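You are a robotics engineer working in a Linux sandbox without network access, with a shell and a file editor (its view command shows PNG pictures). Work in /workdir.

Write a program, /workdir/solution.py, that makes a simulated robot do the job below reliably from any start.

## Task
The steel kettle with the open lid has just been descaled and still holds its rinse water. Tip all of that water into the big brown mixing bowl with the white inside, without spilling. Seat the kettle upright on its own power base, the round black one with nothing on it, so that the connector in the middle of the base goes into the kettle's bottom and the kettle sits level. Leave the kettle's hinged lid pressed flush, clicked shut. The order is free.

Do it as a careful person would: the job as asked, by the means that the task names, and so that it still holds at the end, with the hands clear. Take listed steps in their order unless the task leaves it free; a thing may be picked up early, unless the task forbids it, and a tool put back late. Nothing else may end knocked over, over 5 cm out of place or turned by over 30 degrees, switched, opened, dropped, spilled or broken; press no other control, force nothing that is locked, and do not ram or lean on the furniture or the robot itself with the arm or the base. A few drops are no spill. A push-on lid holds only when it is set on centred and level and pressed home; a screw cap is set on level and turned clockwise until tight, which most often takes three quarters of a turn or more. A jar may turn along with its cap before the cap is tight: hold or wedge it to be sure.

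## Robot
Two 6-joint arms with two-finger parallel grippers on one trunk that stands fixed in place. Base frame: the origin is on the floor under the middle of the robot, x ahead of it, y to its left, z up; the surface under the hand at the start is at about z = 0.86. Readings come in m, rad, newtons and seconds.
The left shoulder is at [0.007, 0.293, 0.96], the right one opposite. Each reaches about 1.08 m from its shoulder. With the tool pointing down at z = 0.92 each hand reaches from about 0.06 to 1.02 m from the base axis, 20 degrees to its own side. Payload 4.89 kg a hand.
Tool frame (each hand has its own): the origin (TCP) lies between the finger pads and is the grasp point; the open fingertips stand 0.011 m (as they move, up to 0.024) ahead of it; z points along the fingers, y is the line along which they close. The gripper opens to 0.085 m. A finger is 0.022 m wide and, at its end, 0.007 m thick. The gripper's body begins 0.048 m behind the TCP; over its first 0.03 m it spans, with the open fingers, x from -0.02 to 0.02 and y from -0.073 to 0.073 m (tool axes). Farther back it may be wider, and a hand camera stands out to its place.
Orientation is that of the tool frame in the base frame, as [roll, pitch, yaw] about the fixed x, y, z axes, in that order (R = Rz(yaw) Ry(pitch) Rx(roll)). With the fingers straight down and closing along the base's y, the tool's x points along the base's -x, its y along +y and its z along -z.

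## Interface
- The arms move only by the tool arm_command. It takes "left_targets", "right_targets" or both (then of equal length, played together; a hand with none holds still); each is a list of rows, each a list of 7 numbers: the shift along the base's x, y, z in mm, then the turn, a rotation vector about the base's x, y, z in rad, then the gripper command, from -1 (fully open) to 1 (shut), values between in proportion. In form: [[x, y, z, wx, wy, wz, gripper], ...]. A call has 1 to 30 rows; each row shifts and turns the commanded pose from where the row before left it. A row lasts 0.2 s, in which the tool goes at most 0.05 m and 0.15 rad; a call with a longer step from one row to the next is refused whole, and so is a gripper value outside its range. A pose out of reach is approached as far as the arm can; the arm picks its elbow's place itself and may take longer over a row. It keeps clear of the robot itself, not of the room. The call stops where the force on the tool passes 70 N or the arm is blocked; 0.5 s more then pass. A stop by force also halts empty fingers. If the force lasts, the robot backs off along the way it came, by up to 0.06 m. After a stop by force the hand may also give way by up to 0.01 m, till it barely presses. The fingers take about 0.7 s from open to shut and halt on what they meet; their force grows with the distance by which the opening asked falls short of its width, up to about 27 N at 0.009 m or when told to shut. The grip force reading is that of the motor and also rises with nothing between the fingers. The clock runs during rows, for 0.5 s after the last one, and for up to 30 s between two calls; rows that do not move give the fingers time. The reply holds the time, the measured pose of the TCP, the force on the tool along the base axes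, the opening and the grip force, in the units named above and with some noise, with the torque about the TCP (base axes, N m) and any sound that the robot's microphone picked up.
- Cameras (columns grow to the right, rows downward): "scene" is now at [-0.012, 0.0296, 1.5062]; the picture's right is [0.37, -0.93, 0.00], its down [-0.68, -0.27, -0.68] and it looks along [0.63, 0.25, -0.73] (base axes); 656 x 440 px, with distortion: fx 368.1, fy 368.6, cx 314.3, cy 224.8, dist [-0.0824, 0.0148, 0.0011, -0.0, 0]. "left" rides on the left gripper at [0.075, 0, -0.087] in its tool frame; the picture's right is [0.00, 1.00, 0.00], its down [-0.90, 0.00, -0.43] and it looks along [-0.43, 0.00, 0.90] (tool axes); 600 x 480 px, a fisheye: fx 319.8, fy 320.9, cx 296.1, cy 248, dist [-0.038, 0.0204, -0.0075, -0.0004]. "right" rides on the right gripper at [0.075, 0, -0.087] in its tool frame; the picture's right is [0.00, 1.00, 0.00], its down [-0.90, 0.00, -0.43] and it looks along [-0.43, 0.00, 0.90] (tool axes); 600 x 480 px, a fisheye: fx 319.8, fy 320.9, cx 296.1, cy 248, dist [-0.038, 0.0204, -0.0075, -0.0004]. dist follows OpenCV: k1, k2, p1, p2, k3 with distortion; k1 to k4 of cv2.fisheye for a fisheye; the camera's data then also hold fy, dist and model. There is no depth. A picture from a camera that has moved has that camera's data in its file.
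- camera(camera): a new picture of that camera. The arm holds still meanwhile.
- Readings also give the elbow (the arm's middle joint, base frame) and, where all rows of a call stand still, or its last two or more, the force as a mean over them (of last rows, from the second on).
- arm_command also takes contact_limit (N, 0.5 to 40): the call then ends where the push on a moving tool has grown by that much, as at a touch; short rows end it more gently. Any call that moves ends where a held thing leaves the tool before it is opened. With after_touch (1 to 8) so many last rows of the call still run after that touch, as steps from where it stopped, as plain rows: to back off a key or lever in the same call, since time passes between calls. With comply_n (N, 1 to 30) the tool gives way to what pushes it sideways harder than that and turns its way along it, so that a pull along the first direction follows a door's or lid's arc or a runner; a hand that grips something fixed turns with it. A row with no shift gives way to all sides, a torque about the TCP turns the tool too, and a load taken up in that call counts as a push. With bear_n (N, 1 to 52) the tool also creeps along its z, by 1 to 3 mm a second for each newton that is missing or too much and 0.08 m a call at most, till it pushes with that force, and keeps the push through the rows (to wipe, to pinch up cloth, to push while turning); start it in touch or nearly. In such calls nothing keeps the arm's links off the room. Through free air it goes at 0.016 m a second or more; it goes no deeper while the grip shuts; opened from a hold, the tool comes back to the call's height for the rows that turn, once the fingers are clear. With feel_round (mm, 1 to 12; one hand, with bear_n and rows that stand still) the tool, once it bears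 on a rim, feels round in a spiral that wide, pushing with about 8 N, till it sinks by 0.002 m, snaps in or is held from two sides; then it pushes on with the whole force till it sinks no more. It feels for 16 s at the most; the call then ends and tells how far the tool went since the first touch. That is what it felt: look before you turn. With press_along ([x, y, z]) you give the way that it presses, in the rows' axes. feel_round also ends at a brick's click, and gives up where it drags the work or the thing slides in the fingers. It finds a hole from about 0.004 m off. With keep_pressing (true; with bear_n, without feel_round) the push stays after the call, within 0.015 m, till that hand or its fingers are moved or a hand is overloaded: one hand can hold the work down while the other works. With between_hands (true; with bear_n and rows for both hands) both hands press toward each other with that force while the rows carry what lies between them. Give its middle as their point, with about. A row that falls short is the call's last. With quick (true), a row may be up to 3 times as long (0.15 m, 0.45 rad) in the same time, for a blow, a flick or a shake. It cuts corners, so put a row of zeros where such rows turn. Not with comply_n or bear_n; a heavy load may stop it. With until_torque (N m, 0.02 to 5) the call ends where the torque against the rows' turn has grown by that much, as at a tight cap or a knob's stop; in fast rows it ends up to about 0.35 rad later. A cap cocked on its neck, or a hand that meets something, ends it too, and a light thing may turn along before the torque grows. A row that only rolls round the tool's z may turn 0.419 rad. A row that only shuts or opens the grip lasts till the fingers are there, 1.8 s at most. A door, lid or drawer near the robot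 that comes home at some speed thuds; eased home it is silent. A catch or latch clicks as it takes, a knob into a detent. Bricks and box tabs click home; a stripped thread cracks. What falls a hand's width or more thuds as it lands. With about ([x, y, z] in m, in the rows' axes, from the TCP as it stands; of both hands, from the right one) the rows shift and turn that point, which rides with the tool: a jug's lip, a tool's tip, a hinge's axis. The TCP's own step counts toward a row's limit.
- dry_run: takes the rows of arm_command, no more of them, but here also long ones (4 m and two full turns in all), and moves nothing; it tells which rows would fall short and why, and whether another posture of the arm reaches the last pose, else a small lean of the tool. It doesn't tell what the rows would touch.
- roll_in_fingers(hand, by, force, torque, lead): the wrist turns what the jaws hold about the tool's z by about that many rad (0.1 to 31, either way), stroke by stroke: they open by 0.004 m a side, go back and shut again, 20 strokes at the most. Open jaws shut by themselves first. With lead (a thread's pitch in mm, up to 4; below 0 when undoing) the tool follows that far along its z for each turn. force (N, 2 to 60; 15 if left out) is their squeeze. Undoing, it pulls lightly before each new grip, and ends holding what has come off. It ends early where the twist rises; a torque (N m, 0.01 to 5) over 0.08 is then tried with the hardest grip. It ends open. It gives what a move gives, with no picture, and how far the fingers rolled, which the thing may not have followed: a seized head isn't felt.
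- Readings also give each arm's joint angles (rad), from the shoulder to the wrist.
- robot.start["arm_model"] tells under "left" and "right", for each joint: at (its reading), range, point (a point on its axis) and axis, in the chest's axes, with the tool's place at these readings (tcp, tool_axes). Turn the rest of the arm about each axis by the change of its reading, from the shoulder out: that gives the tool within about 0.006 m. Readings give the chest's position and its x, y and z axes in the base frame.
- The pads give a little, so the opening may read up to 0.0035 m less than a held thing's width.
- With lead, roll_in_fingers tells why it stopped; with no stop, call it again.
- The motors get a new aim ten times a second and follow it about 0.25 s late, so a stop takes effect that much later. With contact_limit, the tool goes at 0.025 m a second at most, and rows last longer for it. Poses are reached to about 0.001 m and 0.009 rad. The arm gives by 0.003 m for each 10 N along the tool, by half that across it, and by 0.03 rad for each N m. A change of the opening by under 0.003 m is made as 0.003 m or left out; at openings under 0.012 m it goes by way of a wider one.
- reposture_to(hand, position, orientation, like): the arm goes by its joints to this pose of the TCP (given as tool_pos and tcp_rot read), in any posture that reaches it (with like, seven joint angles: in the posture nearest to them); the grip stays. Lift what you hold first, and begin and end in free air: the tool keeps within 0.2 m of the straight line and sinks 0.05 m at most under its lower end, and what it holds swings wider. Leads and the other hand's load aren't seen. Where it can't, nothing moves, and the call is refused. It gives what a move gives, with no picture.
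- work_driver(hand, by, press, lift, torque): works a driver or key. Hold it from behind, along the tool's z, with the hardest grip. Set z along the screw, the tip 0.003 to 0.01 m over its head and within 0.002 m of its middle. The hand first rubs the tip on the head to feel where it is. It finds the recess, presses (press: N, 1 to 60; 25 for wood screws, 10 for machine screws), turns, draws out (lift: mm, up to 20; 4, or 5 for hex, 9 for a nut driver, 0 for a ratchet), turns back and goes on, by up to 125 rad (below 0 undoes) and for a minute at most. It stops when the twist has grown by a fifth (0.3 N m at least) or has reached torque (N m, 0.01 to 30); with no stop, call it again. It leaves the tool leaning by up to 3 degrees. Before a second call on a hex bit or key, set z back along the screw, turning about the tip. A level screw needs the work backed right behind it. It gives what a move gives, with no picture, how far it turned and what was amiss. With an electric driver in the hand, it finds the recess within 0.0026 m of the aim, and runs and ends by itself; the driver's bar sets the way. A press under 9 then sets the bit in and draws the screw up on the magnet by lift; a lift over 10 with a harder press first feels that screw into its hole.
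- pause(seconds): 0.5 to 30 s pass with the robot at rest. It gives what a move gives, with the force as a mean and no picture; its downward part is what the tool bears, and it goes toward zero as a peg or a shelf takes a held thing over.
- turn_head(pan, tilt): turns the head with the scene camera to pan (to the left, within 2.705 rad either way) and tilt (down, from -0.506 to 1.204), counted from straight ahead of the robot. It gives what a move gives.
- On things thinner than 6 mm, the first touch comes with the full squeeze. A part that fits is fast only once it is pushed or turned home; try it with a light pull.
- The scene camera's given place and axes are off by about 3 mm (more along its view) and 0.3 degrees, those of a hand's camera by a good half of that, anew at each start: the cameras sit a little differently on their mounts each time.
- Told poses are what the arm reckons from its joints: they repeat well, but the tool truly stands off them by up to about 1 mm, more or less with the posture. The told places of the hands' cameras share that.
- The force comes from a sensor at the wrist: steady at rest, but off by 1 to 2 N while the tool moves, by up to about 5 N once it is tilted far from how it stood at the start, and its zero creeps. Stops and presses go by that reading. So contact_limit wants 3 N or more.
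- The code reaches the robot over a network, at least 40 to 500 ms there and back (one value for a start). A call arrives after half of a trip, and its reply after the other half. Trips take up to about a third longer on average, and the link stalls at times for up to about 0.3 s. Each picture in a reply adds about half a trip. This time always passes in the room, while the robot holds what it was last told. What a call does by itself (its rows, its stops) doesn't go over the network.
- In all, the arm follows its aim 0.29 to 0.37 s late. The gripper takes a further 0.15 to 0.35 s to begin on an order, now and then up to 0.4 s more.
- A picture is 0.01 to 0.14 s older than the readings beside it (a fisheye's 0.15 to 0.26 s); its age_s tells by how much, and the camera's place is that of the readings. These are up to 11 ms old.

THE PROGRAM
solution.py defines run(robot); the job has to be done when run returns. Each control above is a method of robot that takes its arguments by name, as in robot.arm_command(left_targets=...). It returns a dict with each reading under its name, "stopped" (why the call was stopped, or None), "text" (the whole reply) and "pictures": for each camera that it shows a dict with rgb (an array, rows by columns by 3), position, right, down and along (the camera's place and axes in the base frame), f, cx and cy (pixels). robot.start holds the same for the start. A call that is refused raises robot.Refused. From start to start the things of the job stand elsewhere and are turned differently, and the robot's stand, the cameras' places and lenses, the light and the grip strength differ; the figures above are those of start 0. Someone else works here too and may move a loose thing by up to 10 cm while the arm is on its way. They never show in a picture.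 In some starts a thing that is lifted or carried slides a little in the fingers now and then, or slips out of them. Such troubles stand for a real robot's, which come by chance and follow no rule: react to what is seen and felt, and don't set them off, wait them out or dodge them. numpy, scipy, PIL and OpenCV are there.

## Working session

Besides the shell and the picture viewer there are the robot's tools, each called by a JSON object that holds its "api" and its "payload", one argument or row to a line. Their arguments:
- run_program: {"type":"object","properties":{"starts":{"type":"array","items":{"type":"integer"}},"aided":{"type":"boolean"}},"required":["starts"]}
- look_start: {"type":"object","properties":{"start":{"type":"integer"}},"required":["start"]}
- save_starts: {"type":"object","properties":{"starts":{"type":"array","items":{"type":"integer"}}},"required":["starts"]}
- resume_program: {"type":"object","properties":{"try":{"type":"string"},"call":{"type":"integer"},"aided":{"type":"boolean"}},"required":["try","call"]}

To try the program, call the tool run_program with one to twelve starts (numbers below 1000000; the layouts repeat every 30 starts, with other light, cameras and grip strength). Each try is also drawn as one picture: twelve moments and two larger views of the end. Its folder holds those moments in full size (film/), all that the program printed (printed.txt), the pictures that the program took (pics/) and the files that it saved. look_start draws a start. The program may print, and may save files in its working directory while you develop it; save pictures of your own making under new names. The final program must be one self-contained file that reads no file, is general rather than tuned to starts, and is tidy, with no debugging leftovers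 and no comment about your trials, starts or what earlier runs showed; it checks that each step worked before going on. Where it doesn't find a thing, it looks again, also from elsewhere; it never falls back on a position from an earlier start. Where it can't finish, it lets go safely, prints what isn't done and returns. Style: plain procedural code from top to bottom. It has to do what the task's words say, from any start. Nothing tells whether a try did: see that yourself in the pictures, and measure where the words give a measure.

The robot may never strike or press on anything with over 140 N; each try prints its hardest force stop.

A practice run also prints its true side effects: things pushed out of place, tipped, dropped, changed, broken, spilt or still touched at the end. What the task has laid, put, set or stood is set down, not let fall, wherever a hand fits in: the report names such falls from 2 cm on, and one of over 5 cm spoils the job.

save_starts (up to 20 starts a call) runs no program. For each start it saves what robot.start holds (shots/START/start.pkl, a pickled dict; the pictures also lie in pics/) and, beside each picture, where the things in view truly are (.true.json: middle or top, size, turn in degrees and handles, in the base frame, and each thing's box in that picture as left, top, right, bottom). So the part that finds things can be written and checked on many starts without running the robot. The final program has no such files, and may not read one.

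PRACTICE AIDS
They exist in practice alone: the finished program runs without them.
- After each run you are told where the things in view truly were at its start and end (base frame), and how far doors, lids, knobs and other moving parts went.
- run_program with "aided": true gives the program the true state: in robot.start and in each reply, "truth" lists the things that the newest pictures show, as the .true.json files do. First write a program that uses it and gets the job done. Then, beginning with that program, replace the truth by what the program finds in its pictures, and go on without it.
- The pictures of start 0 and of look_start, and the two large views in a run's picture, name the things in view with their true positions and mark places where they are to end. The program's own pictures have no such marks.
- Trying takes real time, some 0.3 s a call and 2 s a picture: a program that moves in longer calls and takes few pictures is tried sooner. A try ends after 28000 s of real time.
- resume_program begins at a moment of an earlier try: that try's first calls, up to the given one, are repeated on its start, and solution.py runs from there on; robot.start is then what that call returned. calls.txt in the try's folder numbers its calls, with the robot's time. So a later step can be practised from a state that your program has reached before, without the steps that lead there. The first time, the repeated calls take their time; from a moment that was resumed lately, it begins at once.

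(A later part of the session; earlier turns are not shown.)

```bash
cd /workdir; ls runs | tail -20; cat runs/015_start15/dbg.txt | cut -c1-220 | head -150
```

```text
007_start0
008_start0
009_start0
010_start0
011_start3
012_start0
013_start1
013_start15
013_start19
013_start3
013_start4
013_start5
013_start6
013_start9
014_start1
015_start15
015_start19
015_start4
015_start5
015_start6
#01 [9] t=23 find kettle [443. -99.] yaw 90.1 q 0.82 true [0.44, -0.133, 0.97]
#02 [13] t=37 kettle right q 0.69 moved [-3.5  2.4 -0.2] err [-0.   3.2  0.   0.  -0.  -0.1] lid 81.8
    lid 82.0 q 0.89
#03 [16] t=41 kettle right q 0.69 moved [-0.5 -1.1  0.1] err [-0.5  2.1  0.   0.  -0.  -0. ] lid 81.8
  [20] t=54 play:449<move:464<shut_lid:675 right [0.4399, -0.0871, 1.1132] F [4.4, -1.4, 1.1] o 0.0237 stopped in row 15 (right hand): the force on the tool changed by as much as was asked; the commanded pose now  ['hear
#04 [24] t=61 kettle right q 0.80 moved [ 0.5  5.3 -0.5] err [-0.1  1.3 -0.2 -0.2 -0.  -0.5] lid -0.0
    lid 0.0 q 0.40
#05 [29] t=73 find kettle [443. -94.] yaw 90.1 q 0.90 true [0.44, -0.127, 0.97]
#06 [32] t=76 find bowl [480. 346.] yaw 0.0 q 0.97 true [0.476, 0.345, 0.91]
#07 [35] t=82 kettle left q 0.88 moved [-2.3  1.  -0.1] err [ 0.9  1.3 -0.2 -0.2 -0.   0.1] lid -0.0
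#08 [38] t=86 kettle left q 0.92 moved [ 0.1 -0.2  0.1] err [ 1.   1.1 -0.2 -0.2 -0.   0.2] lid -0.0
#09 [41] t=92 kettle left q 0.86 moved [ 1.9  0.4 -0. ] err [ 1.9  1.1  0.  -0.  -0.2 -0. ] lid -0.0
#10 [45] t=100 hold left q 0.88 slip [ 4.6  7.3 26.5  2.7 -2.8 -0.9] at [445.5 -86.5 904. ] tilt 21.4 err [ 1.1  0.4  0.5 -0.4  0.  -0.5] o 0.0243 38.7 Fz -10.6
In empty_kettle: the kettle has slid in the fingers.
    ^^^ [45] t=100
#11 [49] t=107 hold left q 0.89 slip [ 5.2  7.3 27.1  5.3 -2.5  1.9] at [429.3 -95.2 908.4] tilt 2.7 err [ 1.   1.3  0.5  0.   0.  -0. ] o 0.024 38.9 Fz -11.5
#12 [52] t=110 hold left q 0.90 slip [ 5.1  7.5 27.1  6.9 -2.4  3.6] at [434.4 -93.2 894.3] tilt 1.7 err [ 1.2  0.5  0.  -0.2 -0.1 -0.1] o 0.024 38.5 Fz -11.0
    weigh 11.00 t=111 put_back:645<withdraw:813<attempt:823
  [54] t=116 play:449<move:464<lower:623 left [0.4358, -0.2131, 1.0333] F [1.2, 2.1, -9.0] o 0.024 stopped in row 21 (left hand): the force on the tool changed by as much as was asked; the commanded pose now l []
    weigh 0.20 t=122 put_back:648<withdraw:813<attempt:823
#13 [64] t=136 find kettle [440. -90.] yaw 91.7 q 0.91 true [0.438, -0.123, 0.97]
#14 [67] t=139 find bowl [480. 346.] yaw 0.0 q 0.97 true [0.476, 0.345, 0.91]
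#15 [70] t=146 kettle left q 0.87 moved [-2.5  1.1 -0. ] err [ 1.2  2.2  0.3  0.2 -0.4  0.4] lid -0.0
#16 [73] t=149 kettle left q 0.90 moved [ 0.3 -0.5  0.1] err [ 1.5  1.7  0.3  0.2 -0.4  0.5] lid -0.0
  [74] t=154 play:449<move:464<go:471 left [0.4388, -0.2154, 1.005] F [1.0, 1.0, -0.3] o 0.0403 stopped in row 18 (left hand): the force on the tool changed by as much as was asked; the commanded pose now l []
In empty_kettle: the left hand did not get where it was sent.
    ^^^ [74] t=154
#17 [82] t=169 find kettle [440. -89.] yaw 91.8 q 0.89 true [0.438, -0.122, 0.97]
#18 [85] t=172 find bowl [480. 346.] yaw 0.0 q 0.97 true [0.476, 0.345, 0.91]
#19 [88] t=179 kettle left q 0.87 moved [-2.5  1.1 -0. ] err [ 1.1  1.6 -0.  -0.  -0.  -0.1] lid -0.0
#20 [91] t=182 kettle left q 0.91 moved [ 0.3 -0.4  0. ] err [ 1.4  1.2 -0.  -0.  -0.  -0.1] lid -0.0
#21 [94] t=188 kettle left q 0.86 moved [ 0.7  0.  -0.1] err [ 1.1  1.2 -0.  -0.  -0.  -0.2] lid -0.0
#22 [98] t=196 hold left q 0.88 slip [ 3.1  1.5 18.2  3.7 -1.6 -3.8] at [438.8 -84.7 909.9] tilt 23.1 err [ 1.7  0.9  0.5 -0.2  0.  -0.6] o 0.0237 38.6 Fz -10.5
In empty_kettle: the kettle has slid in the fingers.
    ^^^ [98] t=196
#23 [102] t=202 hold left q 0.87 slip [ 3.2  1.4 18.9  3.8 -1.2 -3.5] at [438.  -89.9 909. ] tilt 0.4 err [ 1.5  0.4  0.1 -0.3 -0.1 -0.5] o 0.024 38.9 Fz -11.2
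#24 [105] t=204 hold left q 0.93 slip [ 3.1  1.1 19.4  3.9 -1.3 -3.3] at [438.1 -88.  894.7] tilt 0.2 err [ 2.   0.9 -0.  -0.1 -0.2 -0.4] o 0.024 38.8 Fz -11.4
    weigh 11.30 t=206 put_back:645<withdraw:813<attempt:823
  [107] t=211 play:449<move:464<lower:623 left [0.4411, -0.2119, 1.0241] F [0.4, 1.4, -10.0] o 0.024 stopped in row 22 (left hand): the force on the tool changed by as much as was asked; the commanded pose now l []
    weigh 0.40 t=217 put_back:648<withdraw:813<attempt:823
#25 [117] t=231 find kettle [440. -89.] yaw 92.7 q 0.87 true [0.438, -0.122, 0.97]
#26 [120] t=234 find bowl [480. 346.] yaw 0.0 q 0.97 true [0.476, 0.345, 0.91]
#27 [123] t=240 kettle left q 0.88 moved [-2.6  0.8 -0. ] err [ 1.1  1.2 -0.1 -0.1 -0.2  0.3] lid -0.0
#28 [126] t=244 kettle left q 0.90 moved [ 0.4 -0.2  0.1] err [ 1.5  1.  -0.1 -0.1 -0.2  0.4] lid -0.0
#29 [129] t=249 kettle left q 0.86 moved [ 0.9  0.2 -0.2] err [ 1.5  0.9 -0.1 -0.1  0.1 -0.4] lid -0.0
#30 [133] t=258 hold left q 0.85 slip [-0.2  0.2 -0.4 -0.1 -1.2 -1.4] at [443.  -73.9 925.8] tilt 22.9 err [ 1.1  0.7  0.7 -0.1 -0.1 -0.4] o 0.024 38.5 Fz -11.0
#31 [136] t=261 hold left q 0.82 slip [ 0.   0.1  0.3 -0.3 -1.7 -1.1] at [ 438.8  -87.2 1059.5] tilt 34.5 err [ 0.9  2.3 -0.4  0.5 -0.   0.4] o 0.024 38.7 Fz -10.0
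#32 [139] t=267 hold left q 0.71 slip [ 0.3 -0.6  0.  -0.5 -1.9 -1.6] at [ 333.1  145.5 1096.5] tilt 54.9 err [ 1.2  0.6 -0.4  0.1 -0.1  0.3] o 0.0237 38.8 Fz -9.5
#33 [143] t=282 bowl fisheye [476.  346.7] q 0.89 true [0.476, 0.345, 0.91]
#34 [146] t=286 hold left q 0.74 slip [ 1.1 -1.7  2.3  0.1 -2.2 -2.8] at [ 327.4  134.6 1066.3] tilt 69.6 err [ 1.5  0.1  0.  -0.2 -0.2  0. ] o 0.0237 39.3 Fz -9.3
#35 [151] t=302 hold left q 0.90 slip [ 2.  -2.   1.8  0.1 -2.4 -2.9] at [ 378.5  194.1 1170.2] tilt 117.4 err [ 1.5  0.2 -0.7  0.  -0.1  0.3] o 0.0237 38.3 Fz -6.4
    weigh 6.30 t=305 pour:725<empty_kettle:744<attempt:823
    weigh 6.10 t=307 pour:727<empty_kettle:744<attempt:823
    weigh 6.30 t=309 pour:727<empty_kettle:744<attempt:823
#36 [163] t=335 hold left q 0.88 slip [ 1.6 -2.6  7.8  1.  -1.5 -3.3] at [437.4 -88.9 902.9] tilt 1.0 err [ 1.5  1.6  0.2  0.2  0.1 -0.5] o 0.0237 38.5 Fz -8.8
#37 [166] t=338 hold left q 0.87 slip [ 1.3 -2.4  7.9  1.  -1.6 -3. ] at [438.1 -87.6 895.5] tilt 0.2 err [0.8 1.1 0.1 0.  0.  0. ] o 0.0237 38.3 Fz -9.4
    weigh 9.40 t=339 put_back:645<empty_kettle:747<attempt:823
  [168] t=344 play:449<move:464<lower:623 left [0.4461, -0.2127, 1.0127] F [1.1, 0.1, -6.7] o 0.0237 stopped in row 22 (left hand): the force on the tool changed by as much as was asked; the commanded pose now l []
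    weigh -0.10 t=350 put_back:648<empty_kettle:747<attempt:823
#38 [176] t=361 find kettle [440. -87.] yaw 92.5 q 0.88 true [0.438, -0.12, 0.97]
#39 [179] t=364 find base [ 714. -323.] yaw 0.0 q 0.87 true [0.71, -0.325, 0.877]
#40 [183] t=376 base fisheye [ 708.7 -324.3] q 0.94 true [0.71, -0.325, 0.871]
#41 [186] t=378 base radial [ 716.9 -325.5] q 0.94 true [0.71, -0.325, 0.871]
#42 [190] t=388 kettle right q 0.83 moved [-4.9 -0.7  0.5] err [-1.4  0.   0.1  0.1  0.   0.5] lid -0.0
#43 [193] t=391 kettle right q 0.86 moved [ 1.  -0.7 -0.3] err [-0.5 -0.6  0.1  0.1  0.   0.1] lid -0.0
#44 [196] t=397 kettle right q 0.83 moved [ 0.3  0.3 -0. ] err [-0.  -0.1  0.2  0.1 -0.3  0.3] lid -0.0
#45 [200] t=403 hold right q 0.85 slip [ 0.9 -0.4  0.9 -0.3 -1.1 -1. ] at [439.5 -84.5 908.3] tilt 1.8 err [ 0.6 -0.5 -0.7 -0.1 -0.  -0.5] o 0.024 38.8 Fz -8.2
#46 [203] t=408 hold right q 0.78 slip [ 0.7  0.1  1.3 -0.5 -1.3 -0.9] at [ 499.4 -322.3  906.7] tilt 0.5 err [-0.4  0.1 -1.   0.   0.1  0.3] o 0.024 38.5 Fz -7.6
#47 [207] t=414 hold right q 0.81 slip [ 0.9 -0.1  2.1 -1.1 -1.9 -0.1] at [ 707.4 -323.8  911.1] tilt 0.5 err [-0.5  1.  -0.9  0.5 -0.5  1. ] o 0.024 38.8 Fz -7.2
#48 [209] t=416 base radial [ 716.9 -325.4] q 0.61 true [0.71, -0.325, 0.871]
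#49 [212] t=418 hold right q 0.74 slip [ 1.2 -0.   2.1 -0.9 -1.8 -0. ] at [ 708.5 -323.6  891.9] tilt 0.4 err [ 0.1  0.5 -1.   0.4 -0.3  0.4] o 0.024 38.9 Fz -7.4
  [213] t=425 play:449<move:464<lower:623 right [0.7308, -0.4474, 1.0211] F [0.4, -3.6, -3.9] o 0.024 stopped in row 13 (right hand): the force on the tool changed by as much as was asked; the commanded pose now  []
#50 [215] t=426 hold right q 0.72 slip [ 0.9  0.   1.2 -0.8 -1.6 -0.6] at [ 709.3 -323.3  875.4] tilt 0.3 err [-1.   0.8 -0.4  0.4 -0.2  0.9] o 0.024 38.5 Fz -5.9
#51 [220] t=437 kettle right q 0.63 moved [ 0.1  0.8 -0.7] err [-0.1 -0.  -2.4 -0.5  0.5  0.4] lid -0.0
Done.
```

```bash
cd /workdir/dev; cat p0_head.py p1_vision.py
```

```text
"""Shut the kettle's lid, empty the kettle into the mixing bowl and seat it on its base.

The right hand eases the lid shut by its knob. The left hand, which reaches the bowl, pours and
sets the kettle down again. The right hand, which reaches the base, seats it. The kettle is held
with one finger through the handle's loop, so the pads bear its moment with their faces.

A pose is a 4 x 4 matrix. The kettle's own frame has its origin in the middle of its bottom,
x toward the spout and z up. Lengths are in m; angles are in degrees unless they are joint angles.
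"""
from itertools import product
from types import SimpleNamespace

import cv2
import numpy as np
from scipy.ndimage import map_coordinates, maximum_filter
from scipy.spatial.transform import Rotation

COUNTER_Z = 0.86
SEARCH_X, SEARCH_Y, SEARCH_CELL = (0.30, 0.96), (-0.60, 0.85), 0.004

BODY_Z = np.array([0.0, 0.019, 0.06, 0.10, 0.14, 0.16, 0.18, 0.20, 0.22])
BODY_R = np.array([0.0783, 0.0805, 0.0772, 0.0741, 0.0706, 0.0684, 0.066, 0.0624, 0.0592])
HANDLE_R = np.array([90.9, 101.1, 110.9, 120.8, 128.0, 129.4, 127.3, 124.7, 122.4, 119.8, 115.3, 107.1, 96.2, 82.9, 70.0]) / 1000
HANDLE_Z = np.array([50.5, 65.2, 79.3, 93.5, 107.8, 120.0, 134.0, 147.9, 161.8, 175.7, 188.1, 197.8, 202.9, 204.0, 204.5]) / 1000
HANDLE_TUBE = 0.0116
PANEL_HALF, PANEL_Z = 40.0, (0.0384, 0.1882)
FOOT_BAND = 0.0194
SWITCH_BEARING, SWITCH_R, SWITCH_HALF, SWITCH_Z = 119.7, (0.100, 0.1275), 0.0124, 0.0247
HINGE = np.array([-0.063, 0.0, 0.219])
LID_R, LID_CUT, LID_OPEN = 0.060, 0.047, 82.0
KNOB = np.array([0.0765, 0.0, 0.0215])
LIP = np.array([0.077, 0.0, 0.22])
BOWL_R, BOWL_H = 0.13, 0.101
BOWL_WHITE_R = 0.127
BASE_R, BASE_H, BASE_FLOOR = 0.0913, 0.022, 0.016
FINGER_HOLES = np.array([[-0.0295, 0.0371, 0.0511], [0.0295, 0.0371, 0.0511],
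                         [-0.0239, 0.0399, 0.0452], [0.0239, 0.0399, 0.0452]])


# ---------------------------------------------------------------- geometry

def unit(v):
    v = np.asarray(v, float)
    return v / (np.linalg.norm(v, axis=-1, keepdims=True) + 1e-12)


def shift(x=0.0, y=0.0, z=0.0):
    pose = np.eye(4)
    pose[:3, 3] = x, y, z
    return pose


def turn(x=0.0, y=0.0, z=0.0):
    pose = np.eye(4)
    pose[:3, :3] = Rotation.from_rotvec([x, y, z], degrees=True).as_matrix()
    return pose


def turn_about(point, x=0.0, y=0.0, z=0.0):
    return shift(*point) @ turn(x, y, z) @ shift(*-np.asarray(point))


def aim(position, ahead, camera_side):
    """Tool pose with the fingers along ahead and the hand camera toward camera_side."""
    z = unit(ahead)
    y = unit(np.cross(z, camera_side))
    pose = shift(*position)
    pose[:3, :3] = np.column_stack([np.cross(y, z), y, z])
    return pose


def apply(pose, points):
    return np.asarray(points) @ pose[:3, :3].T + pose[:3, 3]


def rotation_between(a, b):
    return Rotation.from_matrix(b[:3, :3] @ a[:3, :3].T).as_rotvec()


def gap(a, b):
    """Distance and angle between two poses."""
    return np.linalg.norm(a[:3, 3] - b[:3, 3]), np.degrees(np.linalg.norm(rotation_between(a, b)))


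def yaw_of(pose):
    return np.degrees(np.arctan2(pose[1, 0], pose[0, 0]))


def tilt_of(pose):
    return np.degrees(np.arccos(np.clip(pose[2, 2], -1, 1)))


def upright(pose, z):
    return shift(pose[0, 3], pose[1, 3], z) @ turn(z=yaw_of(pose))


def ring(radius, z, bearings):
    radius, z, a = np.broadcast_arrays(radius, z, np.radians(bearings))
    return np.stack([radius * np.cos(a), radius * np.sin(a), z], -1)


def lid_frame(angle):
    return shift(*HINGE) @ turn(y=-angle)


# ---------------------------------------------------------------- pictures

def project(picture, points):
    """Pixels of points given in the base frame, and which of them the picture shows."""
    d = points - picture["position"]
    x, y, z = d @ picture["right"], d @ picture["down"], d @ picture["along"]
    k = picture["dist"]
    r = np.hypot(x, y) + 1e-12
    off_axis = np.arctan2(r, z)
    if picture["model"] == "fisheye":
        t = np.minimum(off_axis, 1.2)
        scale = t * (1 + k[0] * t ** 2 + k[1] * t ** 4 + k[2] * t ** 6 + k[3] * t ** 8) / r
        u, v = x * scale, y * scale
        # The hand's own fingers hide what lies beyond the tool's mid-plane behind their tips.
        ahead, across = 0.902 * z - 0.431 * y, 0.431 * z + 0.902 * y
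        hidden = (ahead * 0.075 < across * 0.122) & (np.abs(x) * 0.055 < across * 0.085)
        shown = (off_axis < 1.0) & ~hidden
    else:
        x, y = x / np.maximum(z, 1e-3), y / np.maximum(z, 1e-3)
        r2 = np.minimum(x * x + y * y, 2.0)
        scale = 1 + k[0] * r2 + k[1] * r2 ** 2 + k[4] * r2 ** 3
        u = x * scale + 2 * k[2] * x * y + k[3] * (r2 + 2 * x * x)
        v = y * scale + k[2] * (r2 + 2 * y * y) + 2 * k[3] * x * y
        shown = off_axis < 0.95
    pixels = np.stack([picture["f"] * u + picture["cx"], picture["fy"] * v + picture["cy"]], -1)
    rows, columns = picture["rgb"].shape[:2]
    return pixels, shown & ((pixels > 3) & (pixels < [columns - 4, rows - 4])).all(-1)


def prepare(picture):
    """Add the maps that searching and fitting use, scaled by the counter's own colour."""
    rgb = cv2.GaussianBlur(np.asarray(picture["rgb"], np.float32), (0, 0), 0.8)
    red, green, blue = rgb.transpose(2, 0, 1)
    light = (red + green + blue) / 3
    warmth = (red - blue) / (3 * light + 30)
    counter = (warmth > 0.11) & (red > 1.12 * green) & (red > 90)
    usual_light, usual_warmth = 130.0, 0.25
    if counter.mean() > 0.02:
        usual_light, usual_warmth = np.median(light[counter]), np.median(warmth[counter])
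    light, warmth = light / usual_light, warmth / usual_warmth
    dark = np.clip((0.62 - light) / 0.2, 0, 1)
    orange = np.clip((warmth - 0.45) / 0.25, 0, 1) * (1 - dark)
    white = np.clip((light - 0.75) / 0.25, 0, 1) * (1 - orange)
    return dict(picture, light=light, tint=-blue / (red + 20), dark=dark, orange=orange, white=white)


def sample(image, pixels):
    return map_coordinates(image, [pixels[..., 1], pixels[..., 0]], order=1, mode="nearest")


def camera_axes(picture):
    return np.array([picture["right"], picture["down"], picture["along"]], float)


def mount_error(picture):
    """How far a hand camera sits off its told place, in its own axes, judged by the holes in the open fingers."""
    level = np.log(picture["light"] + 0.1)
    spots = cv2.GaussianBlur(level, (0, 0), 5) - cv2.GaussianBlur(level, (0, 0), 2.5)
    steps = np.linspace(-0.009, 0.009, 73)
    errors = np.stack(np.meshgrid(steps, steps, steps), -1).reshape(-1, 3)
    places = (picture["position"] + (hole - errors) @ camera_axes(picture) for hole in FINGER_HOLES)
    score = sum(sample(spots, project(picture, points)[0]) for points in places) / len(FINGER_HOLES)
    return errors[score.argmax()] * (score.max() > 0.2)


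def search(pictures, template, yaws=(0,), count=4):
    """Best upright poses on the counter for a template of (map name, weight, points) groups."""
    margin = int(0.17 / SEARCH_CELL)
    xs, ys = (np.arange(lo - margin * SEARCH_CELL, hi + margin * SEARCH_CELL, SEARCH_CELL)
              for lo, hi in (SEARCH_X, SEARCH_Y))
    grid = np.stack(np.meshgrid(xs, ys, [COUNTER_Z], indexing="ij"), -1)[:, :, 0]
    nx, ny = len(xs) - 2 * margin, len(ys) - 2 * margin
    layers = {}
    for name, _, points in template:
        for z in points[:, 2]:
            if (name, z) not in layers:
                views = [project(picture, grid + [0, 0, z]) for picture in pictures]
                layers[name, z] = sum(sample(picture[name], pixels) * shown
                                      for picture, (pixels, shown) in zip(pictures, views))
    scores = np.zeros((len(yaws), nx, ny), np.float32)
    for score, yaw in zip(scores, yaws):
        for name, weight, points in template:
            cells = np.round(apply(turn(z=yaw), points)[:, :2] / SEARCH_CELL).astype(int) + margin
            for (i, j), z in zip(cells, points[:, 2]):
                score += weight / len(points) * layers[name, z][i:i + nx, j:j + ny]
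    peaks = np.argwhere(scores == maximum_filter(scores, (5, 15, 15), mode=("wrap", "nearest", "nearest")))
    peaks = peaks[np.argsort(-scores[tuple(peaks.T)])[:count]]
    return [shift(xs[i + margin], ys[j + margin], COUNTER_Z) @ turn(z=yaws[k]) for k, i, j in peaks]


def find_edges(picture, channel, edges, pose, reach):
    """Look across each model edge for the step up to its bright side, within reach pixels."""
    points, along, outward = edges(apply(np.linalg.inv(pose), picture["position"])).transpose(1, 0, 2)
    pixels, shown = project(picture, apply(pose, points))
    tangent = unit(project(picture, apply(pose, points + 0.001 * along))[0] - pixels)
    normal = tangent[:, ::-1] * [1, -1]
    side = project(picture, apply(pose, points + 0.001 * outward))[0] - pixels
    normal *= np.sign((normal * side).sum(1, keepdims=True))
    points, pixels, tangent, normal = points[shown], pixels[shown], tangent[shown], normal[shown]
    steps = np.arange(-reach - 1.5, reach + 1.6, 0.5)
    line = pixels[:, None] + steps[:, None] * normal[:, None]
    profile = sum(sample(picture[channel], line + s * tangent[:, None]) for s in (-1, 0, 1)) / 3
    slope, steps = profile[:, 4:] - profile[:, :-4], steps[2:-2]
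    inner = slope[:, 1:-1]
    crest = (inner >= slope[:, :-2]) & (inner >= slope[:, 2:])
    merit = crest * np.sqrt(np.maximum(inner, 0)) * np.exp(-(steps[1:-1] / reach) ** 2)
    best, each = merit.argmax(1) + 1, np.arange(len(points))
    before, at, after = (slope[each, best + s] for s in (-1, 0, 1))
    offset = steps[best] + np.clip(0.25 * (after - before) / np.maximum(2 * at - before - after, 1e-6), -0.5, 0.5)
    strength = np.clip((at - 0.02) / 0.06, 0, 1) * (merit.max(1) > 0)
    return points, normal, pixels + offset[:, None] * normal, offset, strength


def fit(pictures, channel, edges, pose, freedom, reaches, pivot=np.zeros(3)):
    """Pull a model's edges onto those in the pictures.

    freedom is the leeway along and about the model's own axes through pivot; zero holds that one fixed.
    Returns the pose and the share of the edges in view that were found where the pose puts them.
    """
    freedom = np.asarray(freedom, float)
    free, guess = np.flatnonzero(freedom), pose
    values = np.zeros(6)

    def pose_at(v):
        return guess @ shift(*(v * freedom)[:3]) @ turn_about(pivot, *(v * freedom)[3:])

    def misses(v):
        return np.concatenate([((project(picture, apply(pose_at(v), points))[0] - seen) * normal).sum(1)
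                               for picture, (points, normal, seen, _, _) in zip(pictures, found)])

    for reach in reaches:
        found = [find_edges(picture, channel, edges, pose_at(values), reach) for picture in pictures]
        strength = np.concatenate([f[4] for f in found])
        if len(strength) < 15:
            return guess, 0.0
        for _ in range(3):
            miss = misses(values)
            slopes = np.array([(misses(values + 1e-3 * np.eye(6)[i]) - miss) / 1e-3 for i in free])
            weighted = slopes * strength / (1 + (miss / (0.3 * reach)) ** 2) ** 2
            values[free] -= np.linalg.solve(weighted @ slopes.T + np.eye(len(free)), weighted @ miss + values[free])
    return pose_at(values), float(np.mean(strength * (np.abs(misses(values)) < 1.5)))


# ---------------------------------------------------------------- models

def edge_rows(points, along, outward):
    return np.stack(np.broadcast_arrays(points, along, outward), 1)


def circle_edges(radius, z, bearings, outward=None):
    radial = ring(1.0, 0.0, bearings)
    return edge_rows(ring(radius, z, bearings), ring(1.0, 0.0, bearings + 90), radial if outward is None else outward)


def body_radius(z):
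    return np.interp(z, BODY_Z, BODY_R)


def hidden_by_kettle(eye, points, lid):
    """Which points the kettle's body, handle or lid hides from an eye, all in the kettle's frame."""
    rays = unit(eye - points)
    way = points[:, None] + np.linspace(0.006, 0.26, 64)[:, None] * rays[:, None]
    z = way[..., 2]
    inside = (z > 0) & (z < BODY_Z[-1] - 0.003) & (np.hypot(way[..., 0], way[..., 1]) < body_radius(z) - 0.001)
    tube = ring(HANDLE_R, HANDLE_Z, 180.0)
    inside |= (np.linalg.norm(way[:, :, None] - tube, axis=-1) < HANDLE_TUBE - 0.002).any(-1)
    on_lid = apply(np.linalg.inv(lid_frame(lid)), way) + [HINGE[0], 0, 0]
    inside |= (np.abs(on_lid[..., 2] - 0.002) < 0.003) & (np.hypot(on_lid[..., 0], on_lid[..., 1]) < LID_R - 0.006)
    return inside.any(1)


def lid_edges(lid):
    rows = circle_edges(LID_R, 0.001, np.arange(45, 316, 9))
    if lid:
        cut = edge_rows([[LID_CUT, y, 0.001] for y in np.linspace(-0.03, 0.03, 7)], [0, 1, 0], [1, 0, 0])
        rows = np.concatenate([rows, cut])
    rows[:, 0, 0] -= HINGE[0]
    rows = rows @ lid_frame(lid)[:3, :3].T
    rows[:, 0] += HINGE
    return rows


def kettle_edges(eye, lid):
    """Outlines of the kettle's dark parts as an eye sees them: (point, tangent, bright side)."""
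    up = np.array([0.0, 0.0, 1.0])
    dense = np.arange(0, len(HANDLE_R) - 0.9, 0.5)
    tube = ring(*(np.interp(dense, np.arange(len(v)), v) for v in (HANDLE_R, HANDLE_Z)), 180.0)
    along = unit(np.gradient(tube, axis=0))
    side = unit(np.cross(along, tube - eye))
    parts = [edge_rows(tube + s * HANDLE_TUBE * side, along, s * side) for s in (1, -1)]

    heights = np.linspace(PANEL_Z[0] + 0.004, PANEL_Z[1] - 0.004, 20)
    across = 180 + np.linspace(-PANEL_HALF + 3, PANEL_HALF - 3, 16)
    wall = [circle_edges(body_radius(z), z, across, s * up) for z, s in zip(PANEL_Z, (-1, 1))]
    wall.append(circle_edges(body_radius(FOOT_BAND), FOOT_BAND, np.arange(0, 360, 6), up))
    wall.append(circle_edges(BODY_R[0], 0.0, np.arange(0, 360, 6), -up))
    flare = np.interp(heights, (BODY_Z[1:] + BODY_Z[:-1]) / 2, np.diff(BODY_R) / np.diff(BODY_Z))
    grazing = np.degrees(np.arccos(np.clip(
        (body_radius(heights) + flare * (eye[2] - heights)) / np.hypot(eye[0], eye[1]), -1, 1)))
    for s in (1, -1):
        bearing = 180 + s * PANEL_HALF
        wall.append(edge_rows(ring(body_radius(heights), heights, bearing), ring(flare, 1.0, bearing),
                              ring(1.0, 0.0, bearing + s * 90)))
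        bearing = np.degrees(np.arctan2(eye[1], eye[0])) + s * grazing
        parts.append(edge_rows(ring(body_radius(heights), heights, bearing), ring(flare, 1.0, bearing),
                               ring(1.0, 0.0, bearing)))
    wall = np.concatenate(wall)
    parts.append(wall[(unit(wall[:, 0] * [1, 1, 0]) * unit(eye - wall[:, 0])).sum(1) > 0.1])

    paddle = [edge_rows([[r, s * SWITCH_HALF, SWITCH_Z] for r in np.linspace(*SWITCH_R, 6)[1:-1]], [1, 0, 0], [0, s, 0])
              for s in (1, -1)]
    paddle.append(edge_rows([[SWITCH_R[1], y, SWITCH_Z] for y in (-0.007, 0, 0.007)], [0, 1, 0], [1, 0, 0]))
    parts.append(np.concatenate(paddle) @ turn(z=SWITCH_BEARING)[:3, :3].T)

    if lid and eye[2] > BODY_Z[-1] + 0.05:
        parts.append(circle_edges(BODY_R[-1] - 0.002, BODY_Z[-1], np.arange(45, 316, 9)))
    rows = np.concatenate(parts + [lid_edges(lid)])
    return rows[~hidden_by_kettle(eye, rows[:, 0], lid)]


def kettle_template():
    around = np.arange(0, 360, 30)
    tube = ring(HANDLE_R[::2], HANDLE_Z[::2], 180.0)
    beside = np.concatenate([tube + [-0.012, s * 0.028, 0] for s in (1, -1)])
    switch = ring(np.mean(SWITCH_R), SWITCH_Z, np.array([SWITCH_BEARING]))
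    return [("dark", 2.0, np.concatenate([ring(r, BODY_Z[-1], around) for r in (0.025, 0.047)])),
            ("dark", -1.5, ring(0.08, BODY_Z[-1], np.arange(-120, 121, 20))),
            ("dark", 1.5, tube),
            ("dark", -1.0, beside),
            ("dark", 0.4, switch),
            ("orange", 1.0, ring(0.11, 0.0, around))]


def bowl_edges(eye):
    return circle_edges(BOWL_WHITE_R, BOWL_H, np.arange(0, 360, 5))


def bowl_template():
    around = np.arange(0, 360, 15)
    return [("white", 1.0, ring(BOWL_R - 0.018, BOWL_H, around)),
            ("white", 0.3, ring(BOWL_R / 2, BOWL_H, around)),
            ("orange", 1.0, ring(BOWL_R + 0.012, BOWL_H, around))]


def base_edges(eye):
    """The base's outline: the top of its rim on the far side, its foot on the near side."""
    bearings = np.arange(0, 360, 4)
    facing = (ring(1.0, 0.0, bearings) * unit((eye - ring(BASE_R, 0.0, bearings)) * [1, 1, 0])).sum(1)
    return circle_edges(BASE_R, np.where(facing < 0, BASE_H, 0.0), bearings)


def base_template():
    around = np.arange(0, 360, 15)
    return [("dark", 1.0, np.concatenate([ring(r, BASE_H, around) for r in (0.03, 0.06, 0.082)])),
            ("orange", 0.5, ring(BASE_R + 0.015, BASE_H, around)),
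            ("orange", 0.5, ring(BASE_R + 0.015, 0.0, around))]


SLIDING = (0.03, 0.03, 0, 0, 0, 0)
STANDING = (0.03, 0.03, 0, 0, 0, 15)
LOOSE = (0.01, 0.01, 0.005, 3, 3, 6)
IN_HAND = (0.002, 0.005, 0.01, 5, 4, 5)
FROM_AFAR, FROM_NEAR = (6, 4, 3, 3), (20, 14, 10, 7, 5, 3, 3)


def best(matches):
    return max(matches, key=lambda match: match[1])


def fit_kettle(pictures, pose, lid, freedom=STANDING, reaches=FROM_NEAR, **options):
    return fit(pictures, "light", lambda eye: kettle_edges(eye, lid), pose, freedom, reaches, **options)


def fit_bowl(pictures, pose):
    return fit(pictures, "tint", bowl_edges, pose, SLIDING, FROM_AFAR)


def fit_base(pictures, pose, reaches=FROM_AFAR):
    return fit(pictures, "light", base_edges, pose, SLIDING, reaches)


def detect_kettle(pictures):
    return best(fit_kettle(pictures, guess, lid, reaches=FROM_AFAR)
                for guess in search(pictures, kettle_template(), np.arange(0, 360, 10), 3) for lid in (LID_OPEN, 0.0))


def detect_bowl(pictures):
    return best(fit_bowl(pictures, guess) for guess in search(pictures, bowl_template()))


def detect_base(pictures):
    return best(fit_base(pictures, guess) for guess in search(pictures, base_template()))


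def lid_match(picture, kettle, lid):
    """Share of the outline of the lid's outer half that a picture shows at this angle."""
    rows = lid_edges(lid)
    rows = rows[np.linalg.norm(rows[:, 0] - HINGE, axis=1) > 1.4 * LID_R]
    _, _, _, offset, strength = find_edges(picture, "light", lambda eye: rows, kettle, 6)
    return float(np.sum(strength * np.exp(-(offset / 4) ** 2))) / len(rows)


def lid_angle(picture, kettle):
    """The angle at which the lid stands up from the kettle, or zero where it does not."""
    angle, quality = best((lid, lid_match(picture, kettle, lid)) for lid in np.arange(LID_OPEN, 10, -2))
    return angle if quality > 0.72 else 0.0
```

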